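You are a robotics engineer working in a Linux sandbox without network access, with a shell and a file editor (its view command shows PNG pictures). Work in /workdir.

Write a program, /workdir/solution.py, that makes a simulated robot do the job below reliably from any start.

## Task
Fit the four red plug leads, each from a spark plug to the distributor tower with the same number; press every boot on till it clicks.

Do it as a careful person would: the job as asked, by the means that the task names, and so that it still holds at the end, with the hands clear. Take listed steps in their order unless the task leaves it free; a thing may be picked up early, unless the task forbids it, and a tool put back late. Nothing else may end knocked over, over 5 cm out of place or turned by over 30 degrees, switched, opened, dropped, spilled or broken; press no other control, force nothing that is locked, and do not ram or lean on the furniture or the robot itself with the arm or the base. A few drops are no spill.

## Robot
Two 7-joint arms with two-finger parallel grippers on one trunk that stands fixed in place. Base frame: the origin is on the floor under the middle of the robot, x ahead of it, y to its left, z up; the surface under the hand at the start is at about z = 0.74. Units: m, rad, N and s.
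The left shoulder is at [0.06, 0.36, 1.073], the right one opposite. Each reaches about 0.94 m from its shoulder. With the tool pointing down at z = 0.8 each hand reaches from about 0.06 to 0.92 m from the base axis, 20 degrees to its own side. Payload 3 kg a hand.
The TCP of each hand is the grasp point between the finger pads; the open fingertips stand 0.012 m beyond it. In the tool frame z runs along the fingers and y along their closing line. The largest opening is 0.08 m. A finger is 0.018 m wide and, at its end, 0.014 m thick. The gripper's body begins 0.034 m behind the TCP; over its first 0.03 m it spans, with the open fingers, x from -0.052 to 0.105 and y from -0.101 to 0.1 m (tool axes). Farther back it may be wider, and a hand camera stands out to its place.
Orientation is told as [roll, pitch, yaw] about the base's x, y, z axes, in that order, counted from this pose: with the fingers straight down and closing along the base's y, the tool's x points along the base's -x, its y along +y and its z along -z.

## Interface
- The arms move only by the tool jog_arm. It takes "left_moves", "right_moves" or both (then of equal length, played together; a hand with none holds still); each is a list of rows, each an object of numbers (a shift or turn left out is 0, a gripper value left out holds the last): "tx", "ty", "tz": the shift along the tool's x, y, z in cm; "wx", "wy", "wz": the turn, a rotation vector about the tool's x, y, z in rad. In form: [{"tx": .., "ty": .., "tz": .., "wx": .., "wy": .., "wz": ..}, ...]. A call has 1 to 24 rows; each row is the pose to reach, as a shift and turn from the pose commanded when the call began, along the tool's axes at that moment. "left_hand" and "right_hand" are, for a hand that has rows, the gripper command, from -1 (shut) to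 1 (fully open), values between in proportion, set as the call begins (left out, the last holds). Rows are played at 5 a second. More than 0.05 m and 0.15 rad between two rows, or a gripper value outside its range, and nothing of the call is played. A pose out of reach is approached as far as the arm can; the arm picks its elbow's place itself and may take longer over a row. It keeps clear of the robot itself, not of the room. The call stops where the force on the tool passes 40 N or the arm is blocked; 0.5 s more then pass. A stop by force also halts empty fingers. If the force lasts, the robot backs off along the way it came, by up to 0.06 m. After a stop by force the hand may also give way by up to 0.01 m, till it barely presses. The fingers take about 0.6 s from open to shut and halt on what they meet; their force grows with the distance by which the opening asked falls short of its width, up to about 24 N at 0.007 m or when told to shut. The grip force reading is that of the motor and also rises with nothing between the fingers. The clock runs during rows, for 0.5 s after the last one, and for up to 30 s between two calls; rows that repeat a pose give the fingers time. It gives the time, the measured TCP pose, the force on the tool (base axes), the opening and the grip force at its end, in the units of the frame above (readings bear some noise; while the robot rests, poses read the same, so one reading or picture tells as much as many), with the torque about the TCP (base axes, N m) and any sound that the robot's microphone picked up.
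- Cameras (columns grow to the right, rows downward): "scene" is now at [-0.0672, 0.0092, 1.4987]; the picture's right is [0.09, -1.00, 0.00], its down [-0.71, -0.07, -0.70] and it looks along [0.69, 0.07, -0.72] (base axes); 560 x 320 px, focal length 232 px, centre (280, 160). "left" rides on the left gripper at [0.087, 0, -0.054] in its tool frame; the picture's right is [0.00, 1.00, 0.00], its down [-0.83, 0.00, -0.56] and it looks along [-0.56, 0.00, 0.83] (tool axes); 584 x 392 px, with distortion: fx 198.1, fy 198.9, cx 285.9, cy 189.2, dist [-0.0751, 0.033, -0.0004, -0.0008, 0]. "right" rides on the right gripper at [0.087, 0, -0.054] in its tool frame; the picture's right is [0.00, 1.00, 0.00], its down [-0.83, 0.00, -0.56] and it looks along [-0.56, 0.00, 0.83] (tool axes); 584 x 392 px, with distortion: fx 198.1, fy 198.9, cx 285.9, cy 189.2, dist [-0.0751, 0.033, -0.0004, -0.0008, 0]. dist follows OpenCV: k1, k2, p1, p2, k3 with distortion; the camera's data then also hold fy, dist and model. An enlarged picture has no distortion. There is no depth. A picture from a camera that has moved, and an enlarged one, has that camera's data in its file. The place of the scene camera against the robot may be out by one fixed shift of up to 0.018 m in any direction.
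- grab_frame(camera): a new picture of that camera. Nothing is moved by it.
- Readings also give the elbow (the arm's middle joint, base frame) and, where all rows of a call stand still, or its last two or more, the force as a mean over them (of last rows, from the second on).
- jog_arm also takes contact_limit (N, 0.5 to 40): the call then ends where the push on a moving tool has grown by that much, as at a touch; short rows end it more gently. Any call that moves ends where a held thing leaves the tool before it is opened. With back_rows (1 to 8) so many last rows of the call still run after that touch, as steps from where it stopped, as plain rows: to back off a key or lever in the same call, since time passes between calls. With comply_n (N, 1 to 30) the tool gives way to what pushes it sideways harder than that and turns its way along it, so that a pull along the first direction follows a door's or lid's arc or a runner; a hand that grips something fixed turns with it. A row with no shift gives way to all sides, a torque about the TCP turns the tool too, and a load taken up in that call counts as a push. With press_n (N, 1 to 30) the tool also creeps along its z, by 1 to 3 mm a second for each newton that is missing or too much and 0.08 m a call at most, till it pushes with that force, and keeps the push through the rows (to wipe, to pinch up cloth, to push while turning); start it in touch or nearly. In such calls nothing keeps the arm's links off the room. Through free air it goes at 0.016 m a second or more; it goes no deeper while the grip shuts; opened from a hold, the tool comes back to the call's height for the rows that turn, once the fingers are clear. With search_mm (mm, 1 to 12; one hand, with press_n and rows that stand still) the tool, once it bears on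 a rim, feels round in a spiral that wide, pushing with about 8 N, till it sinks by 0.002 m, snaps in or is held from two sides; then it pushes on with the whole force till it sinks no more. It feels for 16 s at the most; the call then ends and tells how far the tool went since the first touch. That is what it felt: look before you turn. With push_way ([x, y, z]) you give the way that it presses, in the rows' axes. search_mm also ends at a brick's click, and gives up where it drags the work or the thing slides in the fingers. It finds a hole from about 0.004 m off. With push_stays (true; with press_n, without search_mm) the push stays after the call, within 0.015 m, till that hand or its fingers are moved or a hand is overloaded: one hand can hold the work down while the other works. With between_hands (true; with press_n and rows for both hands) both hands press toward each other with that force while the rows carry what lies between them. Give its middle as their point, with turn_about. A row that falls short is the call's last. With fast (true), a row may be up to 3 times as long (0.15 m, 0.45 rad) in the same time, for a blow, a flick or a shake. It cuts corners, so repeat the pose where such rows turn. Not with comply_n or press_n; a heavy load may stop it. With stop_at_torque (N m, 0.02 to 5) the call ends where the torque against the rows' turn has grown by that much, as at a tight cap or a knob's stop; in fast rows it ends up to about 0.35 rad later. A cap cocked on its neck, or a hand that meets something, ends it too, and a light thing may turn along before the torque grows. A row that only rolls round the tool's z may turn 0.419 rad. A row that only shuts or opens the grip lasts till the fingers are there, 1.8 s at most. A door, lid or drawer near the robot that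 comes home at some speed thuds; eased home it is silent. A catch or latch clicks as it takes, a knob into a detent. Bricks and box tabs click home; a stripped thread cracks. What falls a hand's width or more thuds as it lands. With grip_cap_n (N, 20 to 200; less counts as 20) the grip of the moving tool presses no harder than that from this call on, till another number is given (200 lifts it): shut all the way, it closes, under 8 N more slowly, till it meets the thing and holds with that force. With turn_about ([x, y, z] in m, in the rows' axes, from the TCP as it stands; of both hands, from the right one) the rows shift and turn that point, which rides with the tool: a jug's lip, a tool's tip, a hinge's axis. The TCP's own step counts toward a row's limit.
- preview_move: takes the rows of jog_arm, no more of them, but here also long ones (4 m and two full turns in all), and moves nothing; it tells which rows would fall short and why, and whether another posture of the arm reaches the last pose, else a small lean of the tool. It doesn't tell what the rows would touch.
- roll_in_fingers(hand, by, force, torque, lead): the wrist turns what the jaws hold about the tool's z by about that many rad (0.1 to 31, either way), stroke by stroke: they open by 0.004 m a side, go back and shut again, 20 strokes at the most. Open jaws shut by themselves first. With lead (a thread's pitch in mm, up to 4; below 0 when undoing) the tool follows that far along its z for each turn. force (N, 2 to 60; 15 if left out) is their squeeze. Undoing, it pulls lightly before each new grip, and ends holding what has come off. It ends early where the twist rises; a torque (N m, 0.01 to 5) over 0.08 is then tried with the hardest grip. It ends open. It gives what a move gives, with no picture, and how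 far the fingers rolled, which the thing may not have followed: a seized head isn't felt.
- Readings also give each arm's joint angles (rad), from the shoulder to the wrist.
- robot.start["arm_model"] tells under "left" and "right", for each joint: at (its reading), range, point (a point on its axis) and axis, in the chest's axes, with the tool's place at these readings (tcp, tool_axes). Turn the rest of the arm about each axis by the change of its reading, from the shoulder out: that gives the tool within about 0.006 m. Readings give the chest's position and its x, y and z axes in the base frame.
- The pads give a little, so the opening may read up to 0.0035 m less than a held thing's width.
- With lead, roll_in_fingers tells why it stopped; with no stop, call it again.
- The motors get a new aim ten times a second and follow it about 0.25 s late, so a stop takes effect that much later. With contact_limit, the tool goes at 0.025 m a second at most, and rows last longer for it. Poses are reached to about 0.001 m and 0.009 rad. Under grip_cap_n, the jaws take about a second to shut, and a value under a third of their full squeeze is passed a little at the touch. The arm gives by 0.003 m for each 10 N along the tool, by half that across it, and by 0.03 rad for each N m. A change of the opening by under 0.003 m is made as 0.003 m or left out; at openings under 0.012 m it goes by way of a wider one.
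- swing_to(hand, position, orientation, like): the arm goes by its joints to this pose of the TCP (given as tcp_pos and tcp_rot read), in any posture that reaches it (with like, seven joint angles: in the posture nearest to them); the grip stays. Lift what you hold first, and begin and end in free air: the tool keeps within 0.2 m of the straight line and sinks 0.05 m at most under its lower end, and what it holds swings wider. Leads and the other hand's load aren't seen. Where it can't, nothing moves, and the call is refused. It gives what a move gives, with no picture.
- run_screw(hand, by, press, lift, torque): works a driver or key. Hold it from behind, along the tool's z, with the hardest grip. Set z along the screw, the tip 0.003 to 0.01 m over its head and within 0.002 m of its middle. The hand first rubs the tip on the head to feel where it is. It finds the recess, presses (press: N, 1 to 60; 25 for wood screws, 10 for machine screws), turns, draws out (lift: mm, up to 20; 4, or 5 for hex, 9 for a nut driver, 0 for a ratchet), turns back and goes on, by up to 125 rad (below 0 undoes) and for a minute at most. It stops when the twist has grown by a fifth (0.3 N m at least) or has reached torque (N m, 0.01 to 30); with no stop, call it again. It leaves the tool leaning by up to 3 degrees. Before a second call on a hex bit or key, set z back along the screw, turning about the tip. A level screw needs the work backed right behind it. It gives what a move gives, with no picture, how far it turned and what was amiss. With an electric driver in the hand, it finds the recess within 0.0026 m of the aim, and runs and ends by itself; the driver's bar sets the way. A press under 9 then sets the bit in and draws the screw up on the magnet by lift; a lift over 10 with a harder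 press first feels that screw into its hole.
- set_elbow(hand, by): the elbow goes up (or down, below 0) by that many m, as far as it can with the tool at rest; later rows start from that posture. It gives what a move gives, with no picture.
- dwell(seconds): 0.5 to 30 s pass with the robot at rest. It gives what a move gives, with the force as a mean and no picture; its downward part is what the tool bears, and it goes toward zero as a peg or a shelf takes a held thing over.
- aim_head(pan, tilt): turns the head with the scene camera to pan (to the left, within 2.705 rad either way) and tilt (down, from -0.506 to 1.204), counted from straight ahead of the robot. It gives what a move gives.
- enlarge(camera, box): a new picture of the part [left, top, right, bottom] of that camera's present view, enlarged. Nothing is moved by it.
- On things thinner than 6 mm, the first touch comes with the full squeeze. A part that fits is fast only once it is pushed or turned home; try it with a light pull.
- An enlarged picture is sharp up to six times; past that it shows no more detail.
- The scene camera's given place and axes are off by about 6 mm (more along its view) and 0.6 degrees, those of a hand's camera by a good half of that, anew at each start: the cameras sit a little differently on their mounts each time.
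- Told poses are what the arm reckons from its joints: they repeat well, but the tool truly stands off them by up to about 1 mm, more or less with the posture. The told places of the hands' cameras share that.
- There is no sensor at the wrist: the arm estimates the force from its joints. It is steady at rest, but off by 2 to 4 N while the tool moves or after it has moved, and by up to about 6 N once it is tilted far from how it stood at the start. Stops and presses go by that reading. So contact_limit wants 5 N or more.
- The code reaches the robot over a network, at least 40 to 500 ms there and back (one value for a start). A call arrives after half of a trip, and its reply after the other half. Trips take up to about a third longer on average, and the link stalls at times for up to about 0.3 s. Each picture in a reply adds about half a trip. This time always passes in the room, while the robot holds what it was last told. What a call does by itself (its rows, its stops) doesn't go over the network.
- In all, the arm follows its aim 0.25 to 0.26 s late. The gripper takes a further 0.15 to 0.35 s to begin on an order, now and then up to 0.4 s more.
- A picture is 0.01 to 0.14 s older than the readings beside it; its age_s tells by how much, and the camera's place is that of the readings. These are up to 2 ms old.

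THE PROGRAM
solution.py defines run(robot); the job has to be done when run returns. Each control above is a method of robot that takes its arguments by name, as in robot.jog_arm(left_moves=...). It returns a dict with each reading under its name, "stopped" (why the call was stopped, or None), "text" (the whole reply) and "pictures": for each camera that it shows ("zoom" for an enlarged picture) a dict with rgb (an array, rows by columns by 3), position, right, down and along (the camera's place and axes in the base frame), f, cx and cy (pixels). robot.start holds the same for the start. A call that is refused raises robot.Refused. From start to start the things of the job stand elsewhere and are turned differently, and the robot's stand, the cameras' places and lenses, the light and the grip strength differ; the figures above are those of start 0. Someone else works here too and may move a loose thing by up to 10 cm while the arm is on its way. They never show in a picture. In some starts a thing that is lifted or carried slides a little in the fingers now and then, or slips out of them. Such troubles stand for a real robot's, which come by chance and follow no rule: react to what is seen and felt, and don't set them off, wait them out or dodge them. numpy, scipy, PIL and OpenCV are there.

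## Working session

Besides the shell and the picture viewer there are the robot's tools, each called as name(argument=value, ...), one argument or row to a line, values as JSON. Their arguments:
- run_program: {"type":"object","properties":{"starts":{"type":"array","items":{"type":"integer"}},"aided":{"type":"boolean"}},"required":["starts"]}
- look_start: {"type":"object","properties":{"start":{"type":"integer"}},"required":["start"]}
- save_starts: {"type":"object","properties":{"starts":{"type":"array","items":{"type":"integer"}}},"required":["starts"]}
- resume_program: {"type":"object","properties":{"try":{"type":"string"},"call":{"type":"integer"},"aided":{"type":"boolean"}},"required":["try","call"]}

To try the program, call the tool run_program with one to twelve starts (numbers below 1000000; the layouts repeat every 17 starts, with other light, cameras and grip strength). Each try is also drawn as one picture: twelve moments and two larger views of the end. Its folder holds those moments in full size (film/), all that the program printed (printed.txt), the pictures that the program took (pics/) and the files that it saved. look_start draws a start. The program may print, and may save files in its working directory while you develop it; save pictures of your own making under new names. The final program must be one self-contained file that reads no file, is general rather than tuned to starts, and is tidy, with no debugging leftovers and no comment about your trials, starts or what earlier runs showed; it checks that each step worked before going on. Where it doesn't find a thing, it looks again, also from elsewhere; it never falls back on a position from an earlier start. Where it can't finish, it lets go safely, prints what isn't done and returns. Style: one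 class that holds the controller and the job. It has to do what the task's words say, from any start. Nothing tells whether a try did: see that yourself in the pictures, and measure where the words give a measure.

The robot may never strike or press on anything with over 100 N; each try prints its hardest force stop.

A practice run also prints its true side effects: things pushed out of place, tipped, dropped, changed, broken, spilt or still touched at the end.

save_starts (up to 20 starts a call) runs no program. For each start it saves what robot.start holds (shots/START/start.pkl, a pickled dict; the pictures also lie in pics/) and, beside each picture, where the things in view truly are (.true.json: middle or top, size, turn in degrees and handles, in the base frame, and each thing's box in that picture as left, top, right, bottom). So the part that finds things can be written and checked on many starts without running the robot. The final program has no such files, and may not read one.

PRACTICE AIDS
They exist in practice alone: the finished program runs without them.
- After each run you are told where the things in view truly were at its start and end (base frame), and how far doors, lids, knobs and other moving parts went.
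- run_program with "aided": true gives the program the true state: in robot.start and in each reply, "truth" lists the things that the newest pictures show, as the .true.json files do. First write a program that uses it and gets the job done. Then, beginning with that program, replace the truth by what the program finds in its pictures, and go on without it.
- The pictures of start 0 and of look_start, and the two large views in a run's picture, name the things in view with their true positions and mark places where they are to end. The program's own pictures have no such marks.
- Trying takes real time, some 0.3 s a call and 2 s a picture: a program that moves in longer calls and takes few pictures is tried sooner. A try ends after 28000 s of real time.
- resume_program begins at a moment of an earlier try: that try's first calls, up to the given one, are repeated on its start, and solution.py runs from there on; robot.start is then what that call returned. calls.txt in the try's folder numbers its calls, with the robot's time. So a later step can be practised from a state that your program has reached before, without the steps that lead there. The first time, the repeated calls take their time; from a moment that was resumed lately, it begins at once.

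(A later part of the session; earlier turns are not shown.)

```bash
cd /workdir && cat src/head.py src/vision.py
```

```text
"""Fits four plug leads, each between a spark plug and the distributor tower with its number."""

from contextlib import suppress
from itertools import product
from types import SimpleNamespace as Item

import cv2
import numpy as np
from scipy.optimize import linear_sum_assignment
from scipy.spatial.transform import Rotation

UP = np.array([0.0, 0.0, 1.0])
HANDS = {"left": 1, "right": -1}                # the side of each hand along the base's y
OTHER = {"left": "right", "right": "left"}
TOOL_DOWN = np.diag([-1.0, 1.0, -1.0])          # the tool's axes at orientation [0, 0, 0]
ELBOW_OUT = [-1.3, 0.9, 1.5, 2.1, -0.9, 1.2, -0.8]  # a posture of either arm with its elbow out
SHOULDER = np.array([0.06, 0.36])               # of the left arm, seen from above
BENCH = 0.74
ARM_STIFFNESS = 2800                            # N/m
MOST_STEPS, MOST_SETBACKS = 80, 8               # in all, and in a row
MOST_LANDINGS = 4                               # failed ones, before a lead is laid down and taken anew

# A lead. A boot's profile lists (distance from its mouth, radius); its spans are the stretches in sight.
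BOOT_RADIUS, BOOT_LENGTH, CORD_RADIUS = 0.0095, 0.048, 0.0035
BOOT = Item(profile=np.array([[0, BOOT_RADIUS], [0.038, BOOT_RADIUS], [BOOT_LENGTH, 0.0055]]),
            spans=[(0.001, 0.037), (0.04, 0.047)])
HELD_BOOT = Item(**{**vars(BOOT), "spans": [(0.001, 0.012), (0.04, 0.047)]})
GRIP_STATION = 0.025                            # the fingers hold a boot this far behind its mouth
LEAN = 45                                       # and lean this many degrees toward its cord
GRASP_LEANS = {LEAN: 0, 15: 0.004, 0: 0.0045, -15: 0.005, -30: 0.015}   # each with the room (m) that it has to gain
GRASP_SKEWS = 0, 15, -15, 30, -30               # the fingers turn a boot straight as they shut
RELEASE = 0.027                                 # the opening at which they leave a boot
# The held boot's way (beside, above, dip) that stands the free one on a spot. It dips little
# till the cord is taut, since a slack arch of cord would flop over sideways.
LANDING = ((0.15, 0.335, 15), (0.315, 0.2, 15), (0.335, 0.16, 35))
LANDING_REACH = 0.78                            # from the holding arm's shoulder to the spot

# The engine, from the middle of the labels on the distributor cap; x points toward the plugs.
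CAP_HEIGHT = 0.0935
CAP_TOP = BENCH + CAP_HEIGHT
CAP_LABEL, PLUG_LABEL = 0.0132, 0.022
CORNERS = np.array([[1, 1], [1, -1], [-1, 1], [-1, -1]])
CAP_CELLS = 0.0075 * CORNERS
TOWERS = np.column_stack([0.023 * CORNERS, np.full(4, 0.0264)])
PLUGS = np.array([[0.102, y, 0.0192] for y in (0.114, 0.038, -0.038, -0.114)])
POSTS = np.vstack([PLUGS, TOWERS])
LABEL_CONTRAST = 0.12
PLUG_LABELS = PLUGS + [-0.008, 0.024, -0.0367]
# The cylinder head with its board, top edge and valve cover, as round bars along y (x, half length, z, radius).
HEAD_BARS = ((0.059, 0.19, -0.0875, 0.006), (0.09, 0.145, -0.08, 0.015), (0.09, 0.145, -0.055, 0.015),
             (0.079, 0.156, -0.0215, 0.004), (0.09, 0.145, -0.0325, 0.015), (0.11, 0.145, -0.0325, 0.015),
             (0.13, 0.145, -0.0325, 0.015), (0.16, 0.145, -0.02, 0.015), (0.16, 0.145, -0.001, 0.015),
             (0.18, 0.145, -0.001, 0.015))
SEAT_DEPTH = 0.02                               # a seated boot's mouth lies this far under the tip

# The numbers 1 to 4 as 9 rows of 6 ink shades.
GLYPHS = ("003850 049950 014950 003950 003950 003950 003950 003950 002950",
          "069960 397794 593395 131494 001880 007820 069200 299542 499994",
          "069860 397793 241494 002891 002891 120494 592394 496793 169950",
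          "007991 029992 058792 085592 192592 491692 697995 355895 000581")

# The gripper without its fingers, as boxes (least and greatest corner) in the tool's frame.
HAND_BOXES = np.array([[[-0.02, -0.103, -0.05], [0.022, 0.103, -0.035]],
                       [[-0.022, -0.103, -0.104], [0.032, 0.103, -0.05]],
                       [[-0.052, -0.017, -0.085], [-0.02, 0.017, -0.047]],
                       [[0.072, -0.013, -0.083], [0.105, 0.013, -0.061]],
                       [[0.078, -0.013, -0.061], [0.096, 0.013, -0.05]],
                       [[0.028, -0.008, -0.1], [0.08, 0.008, -0.07]],
                       [[-0.055, -0.055, -0.3], [0.055, 0.055, -0.104]]])
FINGER_BOXES = np.array([[[-0.009, 0, -0.004], [0.009, 0.014, 0.012]],
                         [[-0.01, 0, -0.02], [0.01, 0.02, -0.004]],
                         [[-0.011, 0, -0.035], [0.011, 0.026, -0.02]]])


# ---------------------------------------------------------------- geometry

def unit(v):
    v = np.asarray(v, float)
    return v / np.linalg.norm(v, axis=-1, keepdims=True)


def turn(rotvec):
    return Rotation.from_rotvec(rotvec).as_matrix()


def level(degrees):
    """The level direction at this bearing from the base's x axis."""
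    a = np.radians(degrees)
    return np.stack([np.cos(a), np.sin(a), np.zeros_like(a)], -1)


def bearing(v):
    return np.degrees(np.arctan2(v[1], v[0]))


def wrap(degrees):
    return (degrees + 180) % 360 - 180


def slanted(heading, dip):
    """The direction with this bearing that points down by dip (degrees)."""
    d = np.radians(np.asarray(dip, float))[..., None]
    return level(heading) * np.cos(d) - UP * np.sin(d)


def dip_of(v):
    return np.degrees(np.arcsin(np.clip(-v[2], -1, 1)))


def across(v, axis):
    """The unit part of v that is square to axis."""
    return unit(v - axis * np.sum(v * axis, -1, keepdims=True))


def tool_frame(out, side, lean):
    """Tool axes that hold a boot whose mouth faces `out`, from `side`, leaning toward its cable."""
    side = across(side, out)
    s, c = np.sin(np.radians(lean)), np.cos(np.radians(lean))
    x, z = c * out + s * side, s * out - c * side
    return np.column_stack([x, np.cross(z, x), z])


def plain_hold(lean):
    """A boot in the fingers, in the tool's frame, with the fingertips level with its underside."""
    s, c = np.sin(np.radians(lean)), np.cos(np.radians(lean))
    rise = 0.012 * c + 0.009 * abs(s) + 0.0018 - BOOT_RADIUS
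    out = np.array([c, 0, s])
    return Item(mouth=GRIP_STATION * out - rise * np.array([s, 0, -c]), out=out, share=1.0)


def lean_of(hold):
    return np.degrees(np.arctan2(hold.out[2], hold.out[0]))


def fit_to_press(hold):
    return hold.share > 0.5 and 26 < lean_of(hold) < 58 and 0.014 < hold.mouth @ hold.out < 0.036


def righted(hold):
    """The hold after a boot that has turned in the fingers is turned back."""
    back = turn([0, np.radians(min(0, lean_of(hold) - LEAN + 3)), 0])
    return Item(mouth=back @ hold.mouth, out=back @ hold.out)


def holding_pose(hold, mouth, out, side):
    """The tool's pose at which a boot held like this has the given mouth and direction."""
    axes = tool_frame(out, side, lean_of(hold))
    return mouth - axes @ hold.mouth, axes


def catching_pose(mouth, outward):
    """The tool's pose over a boot that stands on its rim with its cord rising in this direction."""
    return holding_pose(plain_hold(LEAN), mouth, slanted(bearing(-outward), 50), UP)


def shifted(pose, by):
    return pose[0] + by, pose[1]


def balls(start, end, radius, step=0.006):
    """A chain of balls (x, y, z, radius) from one point to another."""
    points = np.linspace(start, end, 2 + int(np.linalg.norm(end - start) / step))
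    return np.column_stack([points, np.broadcast_to(radius, len(points))])


def boot_balls(boot):
    return balls(boot.mouth - 0.007 * boot.out, boot.mouth - 0.039 * boot.out, BOOT_RADIUS)


def arch(plug, tower):
    """The room that a fitted cord may take up between two post tips, as balls."""
    part = np.linspace(0, 1, 40)[:, None]
    height = 0.135 * np.sqrt(4 * part * (1 - part))
    spine = plug + (tower - plug) * part ** 2 * (3 - 2 * part) + (0.028 + height) * UP
    return np.hstack([spine, CORD_RADIUS + 0.2 * height])


def clearance(pose, opening, obstacles):
    """The least gap between the hand and a list of balls."""
    finger = FINGER_BOXES + [0, opening / 2, 0]
    boxes = np.concatenate([HAND_BOXES, finger, finger * [1, -1, 1]])
    near = obstacles[np.linalg.norm(obstacles[:, :3] - pose[0], axis=1) < 0.35]
    local = (near[:, :3] - pose[0]) @ pose[1]
    beyond = np.abs(local[:, None] - boxes.mean(1)) - np.ptp(boxes, axis=1) / 2
    distance = np.linalg.norm(np.maximum(beyond, 0), axis=-1) + np.minimum(beyond.max(-1), 0)
    return np.min(distance - near[:, 3:], initial=1.0)


# ---------------------------------------------------------------- pictures

def picture(data):
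    rgb = np.asarray(data["rgb"], np.float32)
    axes = Rotation.from_matrix(np.column_stack([data["right"], data["down"], data["along"]])).as_matrix()
    return Item(rgb=rgb, smooth=cv2.GaussianBlur(rgb, (0, 0), 0.8), origin=np.array(data["position"]),
                axes=axes, f=data["f"], centre=np.array([data["cx"], data["cy"]]))


def project(pic, points):
    local = (points - pic.origin) @ pic.axes
    return pic.centre + pic.f * local[..., :2] / np.maximum(local[..., 2:], 1e-3)


def cast(pic, pixels, height):
    """Where the rays through these pixels meet the level plane at this height."""
    local = (pixels - pic.centre) / pic.f
    rays = np.concatenate([local, np.ones_like(local[..., :1])], -1) @ pic.axes.T
    return pic.origin + rays * ((height - pic.origin[2]) / np.minimum(rays[..., 2], -1e-3))[..., None]


def corrected(pic, error):
    """The picture with its camera shifted and turned by a mounting error (camera axes)."""
    return Item(**{**vars(pic), "origin": pic.origin + pic.axes @ error[:3], "axes": pic.axes @ turn(error[3:])})


def in_view(pic, pixels, margin=2):
    return np.all((pixels > margin) & (pixels < np.array(pic.rgb.shape[1::-1]) - margin), -1)


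def sample(image, pixels):
    flat = pixels.reshape(-1, 2).astype(np.float32) - 0.5
    grid = np.concatenate([flat, np.zeros((-len(flat) % 512, 2), np.float32)]).reshape(-1, 512, 2)
    values = cv2.remap(image, grid, None, cv2.INTER_LINEAR, borderMode=cv2.BORDER_REPLICATE)
    return values.reshape((-1,) + image.shape[2:])[:len(flat)].reshape(pixels.shape[:-1] + image.shape[2:])


def plan_grid(centre, heading, half, step):
    """A level grid of points as seen from the robot: rows run toward it, columns to its right."""
    a, b = (np.arange(-round(h / step), round(h / step) + 1) * step for h in np.broadcast_to(half, 2))
    return centre - a[:, None, None] * level(heading) - b[None, :, None] * level(heading + 90)


def redness(rgb):
    return (rgb[..., 0] - rgb[..., 1:].max(-1)) / (rgb[..., 0] + rgb[..., 1:].max(-1) + 12)


def ramp(values, low, high):
    return np.clip((values - low) / (high - low), 0, 1).astype(np.float32)


def peak(score):
    """Row and column of the greatest value, to a fraction of a cell."""
    i, j = np.unravel_index(np.argmax(score[1:-1, 1:-1]), np.subtract(score.shape, 2))
    near = score[i:i + 3, j:j + 3]
    shift = [np.clip(0.5 * (a - c) / min(a - 2 * b + c, -1e-9), -1, 1) for a, b, c in (near[:, 1], near[1])]
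    return i + 1 + shift[0], j + 1 + shift[1]


def solve(residual, x, spread, start=None, soft=np.inf, rounds=4):
    """Gauss-Newton that keeps x within about `spread` of `start` and discounts residuals over `soft`."""
    start = x if start is None else start
    for _ in range(rounds):
        r = residual(x)
        slope = np.stack([(residual(x + 1e-3 * e) - r) / 1e-3 for e in np.diag(spread)], 1)
        weighted = slope.T / (1 + (r / soft) ** 2)
        x = x - spread * np.linalg.solve(weighted @ slope + np.eye(len(x)), weighted @ r + (x - start) / spread)
    return x


# ---------------------------------------------------------------- labels

def find_caps(pic):
    """The three likeliest places of the distributor cap: a red disc with a pale middle."""
    grid = plan_grid(np.array([0.65, 0, CAP_TOP]), 0, (0.35, 0.5), 0.002)
    pixels = project(pic, grid)
    red = ramp(redness(sample(pic.smooth, pixels)), 0.15, 0.3) * in_view(pic, pixels)
    radius = np.linalg.norm(plan_grid(np.zeros(3), 0, 0.04, 0.002), axis=-1)
    ring, middle = (radius > 0.022) & (radius < 0.04), radius < 0.012
    score = cv2.filter2D(red, -1, ring / ring.sum() - 0.7 * middle / middle.sum())
    places = []
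    for _ in range(3):
        places.append(grid.reshape(-1, 3)[score.argmax()])
        score[np.linalg.norm(grid - places[-1], axis=-1) < 0.05] = -1
    return places


def find_label(pic, guess, heading, size, cells, reach):
    """Middle and contrast of a block of white squares (`cells`: their offsets) near the guess."""
    step = 0.0004
    half = np.abs(cells).max() + size / 2 + 0.002
    offsets = plan_grid(np.zeros(3), 0, half, step)[..., None, :2] - cells
    rim = np.abs(offsets).max(-1).min(-1) - size / 2
    inner, outer = ramp(-np.abs(rim + 0.0007), -0.0007, 0), ramp(-np.abs(rim - 0.0007), -0.0007, 0)
    grid = plan_grid(guess, heading, half + reach, step)
    pixels = project(pic, grid)
    white = np.log(sample(pic.rgb, pixels)[..., 1] + 40)
    score = cv2.matchTemplate(white, inner / inner.sum() - outer / outer.sum(), cv2.TM_CCORR)
    i, j = np.subtract(peak(score), (len(score) - 1) / 2) * step
    middle = guess - i * level(heading) - j * level(heading + 90)
    return middle, score.max() * in_view(pic, project(pic, plan_grid(middle, heading, half, half))).all()


def find_labels(pic, guess, heading, heights, reach):
    """The cap's label block and the four plug labels: their pixels, and their contrasts."""
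    cap, contrast = max((find_label(pic, cast(pic, project(pic, guess), guess[2] + height), heading,
                                    CAP_LABEL, CAP_CELLS, reach) for height in heights), key=lambda found: found[1])
    found = [(cap, contrast)] + [find_label(pic, cap + turn(np.radians(heading) * UP) @ offset, heading,
                                            PLUG_LABEL, np.zeros((1, 2)), 0.009) for offset in PLUG_LABELS]
    return project(pic, np.array([place for place, _ in found])), np.array([contrast for _, contrast in found])


def read_digit(pic, middle, heading, size):
    """How well a label's ink matches each of the numbers 1 to 4."""
    grey = sample(pic.rgb, project(pic, plan_grid(middle, heading, 0.44 * size, size / 60)))[..., 1]
    ink = ramp(-grey, -0.65 * np.percentile(grey, 80), -0.4 * np.percentile(grey, 80))
    rows, columns = np.nonzero(ink > 0.5)
    if len(rows) < 20:
        return np.zeros(4)
    mid, wide = (columns.min() + columns.max() + 1) / 2, 0.3 * (np.ptp(rows) + 1)
    ink = np.pad(ink[rows.min():rows.max() + 1], ((0, 0), (20, 20)))[:, round(mid - wide) + 20:round(mid + wide) + 20]
    seen = cv2.resize(ink, (6, 9), interpolation=cv2.INTER_AREA).ravel()
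    return np.array([np.corrcoef(seen, [int(c) for c in glyph if c != " "])[0, 1] for glyph in GLYPHS])


# ---------------------------------------------------------------- round things

def outline(pic, end, axis, shape):
    """Points, tangents and inner points along the outline of a turned shape that runs from `end` along `axis`."""
    s = np.concatenate([np.linspace(a, b, round((b - a) / 0.001)) for a, b in shape.spans])
    radius = np.interp(s, *shape.profile.T)
    slope = (np.interp(s + 1e-5, *shape.profile.T) - radius) / 1e-5
    eye = pic.origin - end
    height = eye @ axis
    near = across(eye, axis)
    side = np.cross(axis, near)
    angle = np.arccos(np.clip((radius + slope * (height - s)) / (eye @ near), -0.95, 0.95))
    angle, s, radius, slope = np.r_[angle, -angle], np.tile(s, 2), np.tile(radius, 2), np.tile(slope, 2)
    spokes = np.cos(angle)[:, None] * near + np.sin(angle)[:, None] * side
    inner = end + s[:, None] * axis
    points, tangents = inner + radius[:, None] * spokes, axis + slope[:, None] * spokes
    rim = np.linspace(-1, 1, 13)[:, None] + (np.pi if height < 0 else 0)
    return (np.vstack([points, end + radius[0] * (np.cos(rim) * near + np.sin(rim) * side)]),
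            np.vstack([tangents, np.cos(rim) * side - np.sin(rim) * near]),
            np.vstack([inner, np.tile(end + 0.02 * axis, (len(rim), 1))]))


def find_edges(pic, points, tangents, inner, reach):
    """The edge of a dark thing beside each outline point: its pixel, normal (m a pixel) and weight."""
    pixels = project(pic, points)
    along = unit(project(pic, points + 1e-4 * tangents) - pixels)
    normal = along[:, ::-1] * [1, -1]
    normal *= np.sign(np.sum(normal * (pixels - project(pic, inner)), 1) + 1e-9)[:, None]
    scale = pic.f / np.median((points - pic.origin) @ pic.axes[:, 2])
    span = max(reach * scale, 2.0)
    offsets = np.arange(-round(2 * span) - 5, round(2 * span) + 3) / 2
    spots = (pixels[:, None, None] + offsets[:, None, None] * normal[:, None, None]
             + np.array([-1.5, 0, 1.5])[:, None] * along[:, None, None])
    colours = sample(pic.smooth, spots).mean(2)
    inside, outside, offsets = colours[:, 3:-4, 0], colours[:, 7:, 0], offsets[5:-2]
    rise = outside - inside
    strength = rise / (inside + outside + 150) * ramp(-redness(colours[:, :-7]), -0.35, -0.2)
    best = np.arange(len(pixels)), np.argmax(strength * (1 - 0.5 * (offsets / span) ** 2), 1)
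    share = np.maximum(rise - 0.5 * rise[best][:, None], 1e-9) * (np.abs(offsets - offsets[best[1], None]) <= 2.5)
    shift = share @ offsets / share.sum(1)
    return pixels + shift[:, None] * normal, normal / scale, ramp(strength[best], 0.01, 0.05) * in_view(pic, pixels, 4)


def fit_shape(pics, place, spread, shape, reaches):
    """Moves a turned shape onto its edges in the pictures.

    place(x) gives its end and axis for parameters x that start at zero; a second picture may see
    it a little shifted. Returns x and the share of the outline that lies on an edge.
    """
    spread = np.r_[spread, [0.001] * 3]
    x = zero = np.zeros(len(spread))

    def points(pic, x):
        end, axis = place(x)
        return outline(pic, end if pic is pics[0] else end + x[-3:], axis, shape)

    def residual(x):
        return np.concatenate([np.sum((project(pic, points(pic, x)[0]) - found) * normal, 1) * weight
                               / max(reach / 3, 0.0003, 0.6 * np.linalg.norm(normal[0]))
                               for pic, (found, normal, weight) in zip(pics, edges)])

    for reach in reaches:
        edges = [find_edges(pic, *points(pic, x), reach) for pic in pics]
        x = solve(residual, x, spread, zero, soft=1.0, rounds=3)
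    strong = np.concatenate([weight for _, _, weight in edges]) > 0.5
    return x, np.mean(strong & (np.abs(residual(x)) < 1.2))


def refine_resting(pics, boot, height, tilt, reach):
    """Fits a boot to its outline; its mouth may leave its floor by about `height`, its dip change by about `tilt`."""
    def place(x):
        out = slanted(bearing(boot.out) + x[3], dip_of(boot.out) + x[4])
        mouth = boot.mouth + x[:3] + GRIP_STATION * (out - boot.out)
        mouth[2] = boot.floor + BOOT_RADIUS * np.hypot(*out[:2]) + x[2]
        return mouth, -out

    reaches = reach, 0.7 * reach, 0.0015, 0.001, 0.0007
    x, share = fit_shape(pics, place, (0.005, 0.005, height, 15, tilt), BOOT, reaches)
    mouth, axis = place(x)
    return Item(mouth=mouth, out=-axis, floor=boot.floor, share=share)


def laid_flat(boot, skew=0):
    """The boot with its middle where it is, but flat on the bench and turned by skew (degrees)."""
    out, middle = level(bearing(boot.out) + skew), boot.mouth - GRIP_STATION * boot.out
    return Item(**{**vars(boot), "mouth": np.r_[middle[:2], BENCH + BOOT_RADIUS] + GRIP_STATION * out, "out": out})


def refine_held(pic, hold, slide):
    """Fits the boot between the fingers to its outline in a picture given in the tool's frame."""
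    def place(x):
        out = turn([0, x[3], x[4]]) @ hold.out
        return hold.mouth + x[:3] + slide * hold.out + GRIP_STATION * (out - hold.out), -out

    reaches = 0.003, 0.002, 0.001, 0.0007, 0.0005
    x, share = fit_shape([pic], place, (0.003, 0.001, 0.003, 0.12, 0.01), HELD_BOOT, reaches)
    mouth, axis = place(x)
    return Item(mouth=mouth, out=-axis, share=share)


def spot_boots(pic, dips, wanted, floor=BENCH):
    """Boots that lie on a floor or rest their mouth on it: dark, with a red cord behind them."""
    red = ramp(redness(pic.smooth), 0.2, 0.4)
    light = np.log(pic.smooth.max(-1) + 15)
    size = BOOT_RADIUS * pic.f / np.linalg.norm(cast(pic, np.array(red.shape[::-1]) / 2, BENCH) - pic.origin)
    step = max(1, int(size / 3))
    window = np.ones((2 * int(0.7 * size) + 1,) * 2)
    beside_dark = light - cv2.erode(light + red, window) > 0.25
    joints = np.argwhere(((red > 0.5) & beside_dark)[::step, ::step])[:, ::-1] * step + 0.5
    joints = joints[wanted(cast(pic, joints, BENCH + 0.015))]
    if not len(joints):
        return []
    guesses = []
    for dip in dips:
        lift = BOOT_RADIUS * np.cos(np.radians(dip)) + BOOT_LENGTH * np.sin(np.radians(dip))
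        out = slanted(np.arange(0.0, 360, 6), dip)
        rear = cast(pic, joints, floor + lift)[:, None] + 0.001 * out
        mouth = rear + BOOT_LENGTH * out
        score = boot_likeness(pic, light, red, mouth, rear)
        guesses += [(score[i, j], mouth[i, j], out[j]) for i, j in enumerate(score.argmax(1))]
    boots = []
    for score, mouth, out in sorted(guesses, key=lambda g: -g[0]):
        if score < 0.5:
            break
        spine = project(pic, np.linspace(mouth, mouth - BOOT_LENGTH * out, 9))
        if all(np.linalg.norm(spine[4] - b.spine, axis=1).min() > 1.1 * size for b in boots):
            boots.append(Item(mouth=mouth, out=out, floor=floor, spine=spine))
    return boots


def boot_likeness(pic, light, red, mouth, rear):
    """0 to 1: how much the picture looks like a boot between these ends."""
    a, b = project(pic, mouth), project(pic, rear)
    radius = BOOT_RADIUS * pic.f / ((mouth + rear) / 2 - pic.origin).dot(pic.axes[:, 2])[..., None]
    facing = np.abs(np.sum(unit(mouth - rear) * unit(mouth - pic.origin), -1, keepdims=True))
    ahead = unit(a - b) * radius
    side = ahead[..., ::-1] * [1, -1]
    inside, outside = [], []
    for part, wide in ((0.08, 1), (0.3, 1), (0.5, 1), (0.7, 1), (0.9, 0.7)):
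        for sign in (-1, 1):
            inside.append(a + part * (b - a) + sign * (wide - 0.4) * side)
            outside.append(a + part * (b - a) + sign * (wide + 0.4) * side)
    for sign in (-0.5, 0, 0.5):
        inside.append(a + (facing - 0.4) * ahead + sign * side)
        outside.append(a + (facing + 0.4) * ahead + sign * side)
    inside, outside = np.array(inside), np.array(outside)
    body = sample(light, inside)
    edge = ramp(sample(light, outside) - np.maximum(body, np.median(body, 0)), 0.1, 0.55) * (1 - sample(red, inside))
    cord = sample(red, np.array([b - k * ahead for k in (0.4, 0.9, 1.5)])).mean(0)
    thin = 1 - sample(red, np.array([b - ahead + side, b - ahead - side])).min(0)
    return (0.7 * edge[:10].mean(0) + 0.3 * edge[10:].mean(0)) * (0.3 + 0.7 * cord * thin)
```

```bash
cd /workdir && sed -n 1,320p src/job.py
```

```text
# ---------------------------------------------------------------- the job

class LeadFitter:
    """Finds the engine, then takes each lead with both hands and presses its boots on.

    Posts 0 to 3 are the spark plugs and 4 to 7 the towers.
    """

    def __init__(self, robot):
        self.robot, self.now = robot, robot.start
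        self.mounts = {camera: picture(data) for camera, data in robot.start["pictures"].items()}
        for hand in HANDS:
            place, axes = self.pose(hand)
            mount = self.mounts[hand]
            mount.origin, mount.axes = (mount.origin - place) @ axes, axes.T @ mount.axes
        self.errors = {camera: np.zeros(6) for camera in self.mounts}
        self.joint_ranges = {hand: np.array(robot.start["arm_model"][hand]["range"]) for hand in HANDS}
        self.centre, self.heading = np.array([0.65, 0, CAP_TOP]), 0.0
        self.pairs = {}                         # number: (plug, tower)
        self.holds = {}                         # hand: the boot that it holds, in the tool's frame
        self.seated = {}                        # post: the hand and the tool's pose that fitted it
        self.missed = []                        # places where a grasp or a landing came to nothing
        self.popped = False                     # a fitted boot was heard to come off
        self.setbacks = 0                       # steps in a row that did not go through

    # ------------------------------------------------------------ moving

    def pose(self, hand):
        turned = Rotation.from_euler("xyz", self.now[hand + "_tcp_rot"]).as_matrix()
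        return np.array(self.now[hand + "_tcp_pos"]), turned @ TOOL_DOWN

    def has_boot(self, hand):
        return 0.015 < self.now[hand + "_gripper_width"] < 0.0215

    def has_lost_boot(self, hand):
        """The fingers have shut on nothing or on the cord."""
        return self.now[hand + "_gripper_width"] < 0.009

    def rows(self, paths):
        """One list of poses for each hand, as the robot takes them."""
        moves = {}
        for hand, poses in paths.items():
            start, axes = self.pose(hand)
            steps = [np.r_[100 * (place - start) @ axes, Rotation.from_matrix(axes.T @ goal).as_rotvec()]
                     for place, goal in poses]
            moves[hand + "_moves"] = [dict(zip(("tx", "ty", "tz", "wx", "wy", "wz"), step.tolist())) for step in steps]
        return moves

    def jog(self, paths, openings=None, **options):
        grips = {hand + "_hand": opening / 0.04 - 1 for hand, opening in (openings or {}).items()}
        self.now = self.robot.jog_arm(**self.rows(paths), **grips, **options)
        self.popped |= self.heard("pop")

    def heard(self, sound):
        return any("heard" in line and sound in line for line in self.now["text"].splitlines())

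    def can_reach(self, paths):
        return "fall short" not in self.robot.preview_move(**self.rows(paths))["text"]

    def move(self, paths, pace=0.04, openings=None, **options):
        """Takes the hands through their waypoints together, and tells whether they arrived."""
        rows = {hand: [self.pose(hand)] for hand in paths}
        for goals in zip(*paths.values()):
            legs = [(row, *row[-1], place - row[-1][0], Rotation.from_matrix(axes @ row[-1][1].T).as_rotvec())
                    for row, (place, axes) in zip(rows.values(), goals)]
            count = 1 + int(max(max(np.linalg.norm(shift) / pace, np.linalg.norm(swing) / min(4 * pace, 0.13))
                                for *_, shift, swing in legs))
            for row, place, axes, shift, swing in legs:
                row += [(place + part * shift, turn(part * swing) @ axes) for part in np.arange(1, count + 1) / count]
        for first in range(1, len(row), 24):
            batch = {hand: poses[first:first + 24] for hand, poses in rows.items()}
            self.jog(batch, openings, **options)
            if self.now["stopped"] or not all(self.is_at(hand, poses[-1], 0.02) for hand, poses in batch.items()):
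                return False
        return True

    def is_at(self, hand, pose, within):
        place, axes = self.pose(hand)
        return max(np.linalg.norm(place - pose[0]), Rotation.from_matrix(axes.T @ pose[1]).magnitude() / 5) < within

    def travel(self, paths, **options):
        """A move through free air, which has to arrive with all that the hands hold."""
        starts = {hand: [self.pose(hand)] for hand in paths}
        arrived = self.move(paths, **options)
        if any(map(self.has_lost_boot, self.holds)):
            raise RuntimeError("a boot has slipped from the fingers")
        if self.now["stopped"]:
            raise RuntimeError(self.now["stopped"])
        if not arrived:
            self.move(starts, pace=0.025)
            for hand in paths:
                self.relax(hand)
            raise RuntimeError("a pose is out of reach")

    def relax(self, hand):
        """Swings an arm that has wound itself up into its usual posture, high over the engine."""
        angles = np.array(self.now[hand + "_joint angles"])
        margin = np.abs(self.joint_ranges[hand] - angles[:, None]).min()
        if margin < 0.1 or angles[1] < 0.05 or HANDS[hand] * self.now[hand + "_elbow"][1] < 0.48:
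            place, axes = self.pose(hand)
            if abs(self.offset_of(place)[1]) < 0.25:
                self.move({hand: [(np.r_[place[:2], max(place[2], CAP_TOP + 0.24)], axes)]})
            with suppress(self.robot.Refused):  # the present posture will do till the next time
                self.now = self.robot.swing_to(hand=hand, position=self.now[hand + "_tcp_pos"],
                                               orientation=self.now[hand + "_tcp_rot"], like=ELBOW_OUT)

    def set_fingers(self, hand, opening):
        self.jog({hand: [self.pose(hand)] * 2}, {hand: opening})

    def let_go(self, hand):
        """Opens a little and draws the fingers back off the boot."""
        self.holds.pop(hand, None)
        self.set_fingers(hand, RELEASE)
        pose = self.pose(hand)
        self.move({hand: [shifted(pose, -0.04 * pose[1][:, 2])]}, pace=0.02)

    def park(self, *hands):
        """Raises those of the hands that are empty and takes them aside, out of the scene camera's way."""
        paths = {}
        for hand in hands:
            side, (place, axes) = HANDS[hand], self.pose(hand)
            goal = self.at([-0.06, 0.32 * side, 0.15]), tool_frame(-UP, self.toward(100 * side), 85)
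            if hand not in self.holds and not self.is_at(hand, goal, 0.02):
                paths[hand] = [(place + max(0, 0.7 * (goal[0][2] - place[2])) * UP, axes), goal]
        if paths:
            self.travel(paths)
        for hand in paths:
            self.relax(hand)

    # ------------------------------------------------------------ looking

    def look(self, camera, target, half):
        """An enlarged picture that spans `half` metres to either side of the target."""
        view = Item(**vars(self.mounts[camera]))
        if camera in HANDS:
            place, axes = self.pose(camera)
            view.origin, view.axes = place + axes @ view.origin, axes @ view.axes
        view = corrected(view, self.errors[camera])
        size = np.array(view.rgb.shape[1::-1])
        depth = max((target - view.origin) @ view.axes[:, 2], 0.01)
        span = size * np.clip(half * view.f / depth / size[0], 1 / 12, 0.5)
        middle = np.clip(project(view, target), span, size - span)
        reply = self.robot.enlarge(camera=camera, box=[round(v) for v in np.r_[middle - span, middle + span].tolist()])
        return corrected(picture(reply["pictures"]["zoom"]), self.errors[camera])

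    def viewpoint(self, target, azimuth, lean, distance):
        """The tool's pose at which the hand's camera sees the target clear of the fingers."""
        axes = tool_frame(-UP, self.toward(azimuth), lean)
        return target - axes @ (distance * unit([-0.33, 0, 0.94]) + [0.087, 0, -0.054]), axes

    # ------------------------------------------------------------ the engine

    def at(self, offset):
        return self.centre + np.asarray(offset) @ turn(np.radians(self.heading) * UP).T

    def offset_of(self, place):
        return (place - self.centre) @ turn(np.radians(self.heading) * UP)

    def toward(self, azimuth):
        return level(self.heading + azimuth)

    def find_engine(self):
        """Finds the engine by its labels in the scene camera, turning the head if need be."""
        for pan, tilt in ((None, None), (0.0, 0.8), (0.4, 0.7), (-0.4, 0.7)):
            if pan is not None:
                self.park(*HANDS)
                self.now = self.robot.aim_head(pan=pan, tilt=tilt)
                self.mounts["scene"] = picture(self.robot.grab_frame(camera="scene")["pictures"]["scene"])
            for guess in find_caps(self.look("scene", self.centre, 0.55)):
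                pic = self.look("scene", guess + [0.05, 0, 0], 0.2)
                found = {heading: find_labels(pic, guess, heading, [0], 0.015) for heading in range(-30, 31, 6)}
                heading = max(found, key=lambda h: found[h][1].sum())
                pixels, contrast = found[heading]
                if contrast[0] > LABEL_CONTRAST and np.sum(contrast > LABEL_CONTRAST) >= 4:
                    self.centre, self.heading = cast(pic, pixels[0], CAP_TOP), float(heading)
                    return Item(camera="scene", pic=pic, pixels=pixels, seen=contrast > LABEL_CONTRAST)
        raise RuntimeError("the engine was not found")

    def sight_engine(self, hand, azimuth, lean):
        """Finds the labels in a hand's picture from this side."""
        target = self.at([0.05, 0, -0.01])
        self.move({hand: [self.viewpoint(target, azimuth, lean, 0.25)]})
        pic = self.look(hand, target, 0.23)
        pixels, contrast = find_labels(pic, self.centre, self.heading, np.arange(-0.016, 0.017, 0.004), 0.06)
        if contrast[0] > LABEL_CONTRAST:
            self.centre = cast(pic, pixels[0], CAP_TOP)
        return Item(camera=hand, pic=pic, pixels=pixels, seen=np.minimum(contrast, contrast[0]) > LABEL_CONTRAST)

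    def calibrate(self, sights):
        """Fits the engine's place and the cameras' mounting errors to the labels that were seen."""
        centre, heading = self.centre, self.heading
        labels = np.vstack([np.zeros(3), PLUG_LABELS])

        def residual(x):
            self.centre, self.heading = centre + [x[0], x[1], 0], heading + x[2]
            self.errors = dict(zip(("scene", *HANDS), x[3:].reshape(3, 6)))
            return np.concatenate([
                (project(corrected(s.pic, self.errors[s.camera]), self.at(labels)) - s.pixels)[s.seen].ravel()
                * np.linalg.norm(s.pic.origin - centre) / s.pic.f / 0.0003 for s in sights])

        spread = np.r_[0.02, 0.02, 5, [0.012] * 3, [0.01] * 3, [0.003, 0.003, 0.007, 0.006, 0.006, 0.006] * 2]
        x = solve(residual, np.zeros(len(spread)), spread, soft=3, rounds=10)
        return np.median(np.abs(residual(x))) < 1.5

    def read_numbers(self, sights):
        """Pairs each plug with the tower of the same number; the pairs with far towers come first."""
        pics = [corrected(s.pic, self.errors[s.camera]) for s in sights if s.camera in HANDS]
        posts = []
        for labels, size in ((PLUG_LABELS, PLUG_LABEL), (np.pad(CAP_CELLS, ((0, 0), (0, 1))), CAP_LABEL)):
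            match = np.array([np.max([read_digit(pic, self.at(label), self.heading, size) for pic in pics], 0)
                              for label in labels]).T
            numbers, order = linear_sum_assignment(-match)
            if match[numbers, order].min() < 0.75:
                return False
            posts.append(order)
        pairs = {number + 1: (int(plug), 4 + int(tower)) for number, (plug, tower) in enumerate(zip(*posts))}
        self.pairs = dict(sorted(pairs.items(), key=lambda p: (-POSTS[p[1][1], 0], abs(POSTS[p[1][0], 1]))))
        return True

    def learn_engine(self):
        sights = [self.find_engine()]
        for views in (((180, 75), (90, 75)), ((195, 80), (75, 70)), ((165, 70), (100, 90))):
            for hand, side in HANDS.items():
                self.park(OTHER[hand])
                sights += [self.sight_engine(hand, side * azimuth, lean) for azimuth, lean in views]
            good = [s.camera for s in sights if s.seen.sum() >= 3]
            if min(map(good.count, HANDS)) >= 2 and self.calibrate(sights) and self.read_numbers(sights):
                return
        raise RuntimeError("the labels on the engine could not be read")

    def obstacles(self, without=None):
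        """The engine with its posts and fitted leads, as balls."""
        parts = [balls(np.array([x, -y, z]), np.array([x, y, z]), radius, 0.8 * radius)
                 for x, y, z, radius in HEAD_BARS]
        for spoke in level(np.arange(0, 360, 20)):
            parts.append(balls(0.034 * spoke - 0.01 * UP, 0.034 * spoke - 0.05 * UP, 0.01, 0.012))
        parts.append(np.array([[0, 0, -0.03, 0.03], [0, -0.047, -0.035, 0.017], [0, 0, -0.075, 0.02],
                               [0.166, 0.097, 0.008, 0.019]]))
        for post, tip in enumerate(POSTS):
            if post in self.seated and post != without:
                parts.append(balls(tip - 0.014 * UP, tip + 0.018 * UP, BOOT_RADIUS))
            elif post != without:
                parts.append(balls(tip - 0.02 * UP, tip - 0.005 * UP, 0.005))
        for ends in self.pairs.values():
            if all(post in self.seated for post in ends):
                parts.append(arch(*POSTS[list(ends)]))
        parts = np.vstack(parts)
        return np.column_stack([self.at(parts[:, :3]), parts[:, 3]])

    # ------------------------------------------------------------ taking a lead

    def on_bench(self, places):
        """Which of these places are on the open bench around the engine."""
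        offsets = self.offset_of(places)
        x, y, _ = np.abs(offsets.T)
        return (y < 0.45) & (x < 0.35) & ((offsets[:, 0] < 0.05) | (y > 0.19)) & (np.maximum(x, y) > 0.055)

    def survey(self, pic):
        """The loose boots in a picture, and the red cords as balls."""
        boots = [laid_flat(refine_resting([pic], boot, 0.0003, 3, 0.003))
                 for boot in spot_boots(pic, [0], self.on_bench)]
        grid = plan_grid(self.at([-0.1, 0, CORD_RADIUS - CAP_HEIGHT]), self.heading, (0.22, 0.44), 0.004).reshape(-1, 3)
        pixels = project(pic, grid)
        cords = grid[(redness(sample(pic.smooth, pixels)) > 0.33) & in_view(pic, pixels) & self.on_bench(grid)]
        return [b for b in boots if b.share > 0.55], np.column_stack([cords, np.full(len(cords), 0.002)])

    def survey_bench(self):
        return self.survey(self.look("scene", self.at([-0.11, 0, -CAP_HEIGHT]), 0.36))

    def search_bench(self):
        """Looks for loose boots from one place after another, till there are some."""
        self.park(*HANDS)
        boots, cords = self.survey_bench()
        for hand, side in HANDS.items():
            for x, y in ((-0.1, 0.3), (0.1, 0.3)):
                if not boots:
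                    target = self.at([x, side * y, -CAP_HEIGHT])
                    self.move({hand: [self.viewpoint(target, side * 120, 80, 0.35)]})
                    boots, cords = self.survey(self.look(hand, target, 0.3))
            self.park(hand)
        return boots, cords

    def choose_grasp(self, boots, cords):
        """The boot and the way to take it that leave the hand the most room; boots in front are preferred."""
        engine, options = self.obstacles(), []
        for boot in boots:
            loose = np.vstack([cords] + [boot_balls(other) for other in boots if other is not boot])
            x, y, _ = self.offset_of(boot.mouth)
            azimuth = wrap(bearing(boot.out) - self.heading)
            hand = "left" if np.sin(np.radians(azimuth)) + 2 * y > 0 else "right"
            twist = abs(wrap(azimuth - 110 * HANDS[hand]))
            doubt = (0.02 * max(0, 0.9 - boot.share) + 0.01 * x + 0.0001 * max(0, twist - 60)
                     + 0.004 * sum(np.linalg.norm(boot.mouth - place) < 0.02 for place in self.missed))
            for (lean, cost), skew in product(GRASP_LEANS.items(), GRASP_SKEWS):
                aim, wider = laid_flat(boot, skew), 0.0004 * abs(skew)
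                pose = holding_pose(plain_hold(lean), aim.mouth, aim.out, UP)
                fixed = min(clearance(shifted(pose, lift * UP), 0.04 + wider, engine) for lift in (0, 0.03, 0.06))
                for opening, room in ((0.036, 0.004), (0.031, 0.003), (0.027, 0.002)) if fixed > 0.003 else ():
                    gap = min(clearance(pose, opening + wider, loose), room) + 3 * min(fixed - 0.012, 0)
                    options.append(Item(boot=boot, hand=hand, lean=lean, skew=skew, opening=opening + wider,
                                        worth=gap - cost - doubt - 0.00015 * abs(skew)))
        return max(options, key=lambda option: option.worth, default=None)

    def grasp(self, hand, boot, lean, opening, way):
        """Comes to the boot against the direction `way` and shuts the fingers on it."""
        pose = holding_pose(plain_hold(lean), boot.mouth, boot.out, UP)
        self.travel({hand: [shifted(pose, 0.024 * way)]}, pace=0.015, openings={hand: opening})
        approach = [shifted(pose, lift * way) for lift in (0.005, 0.003, 0.0015, 0)]
        self.move({hand: approach}, pace=0.005, contact_limit=9)
        if np.linalg.norm(self.pose(hand)[0] - pose[0]) < 0.003:
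            self.set_fingers(hand, 0)
            if self.has_boot(hand):
                self.holds[hand] = plain_hold(lean)
                return
            self.set_fingers(hand, opening)
        self.missed.append(boot.mouth)
        self.move({hand: [shifted(pose, 0.05 * way)]})
        raise RuntimeError("the fingers did not get the boot")
```

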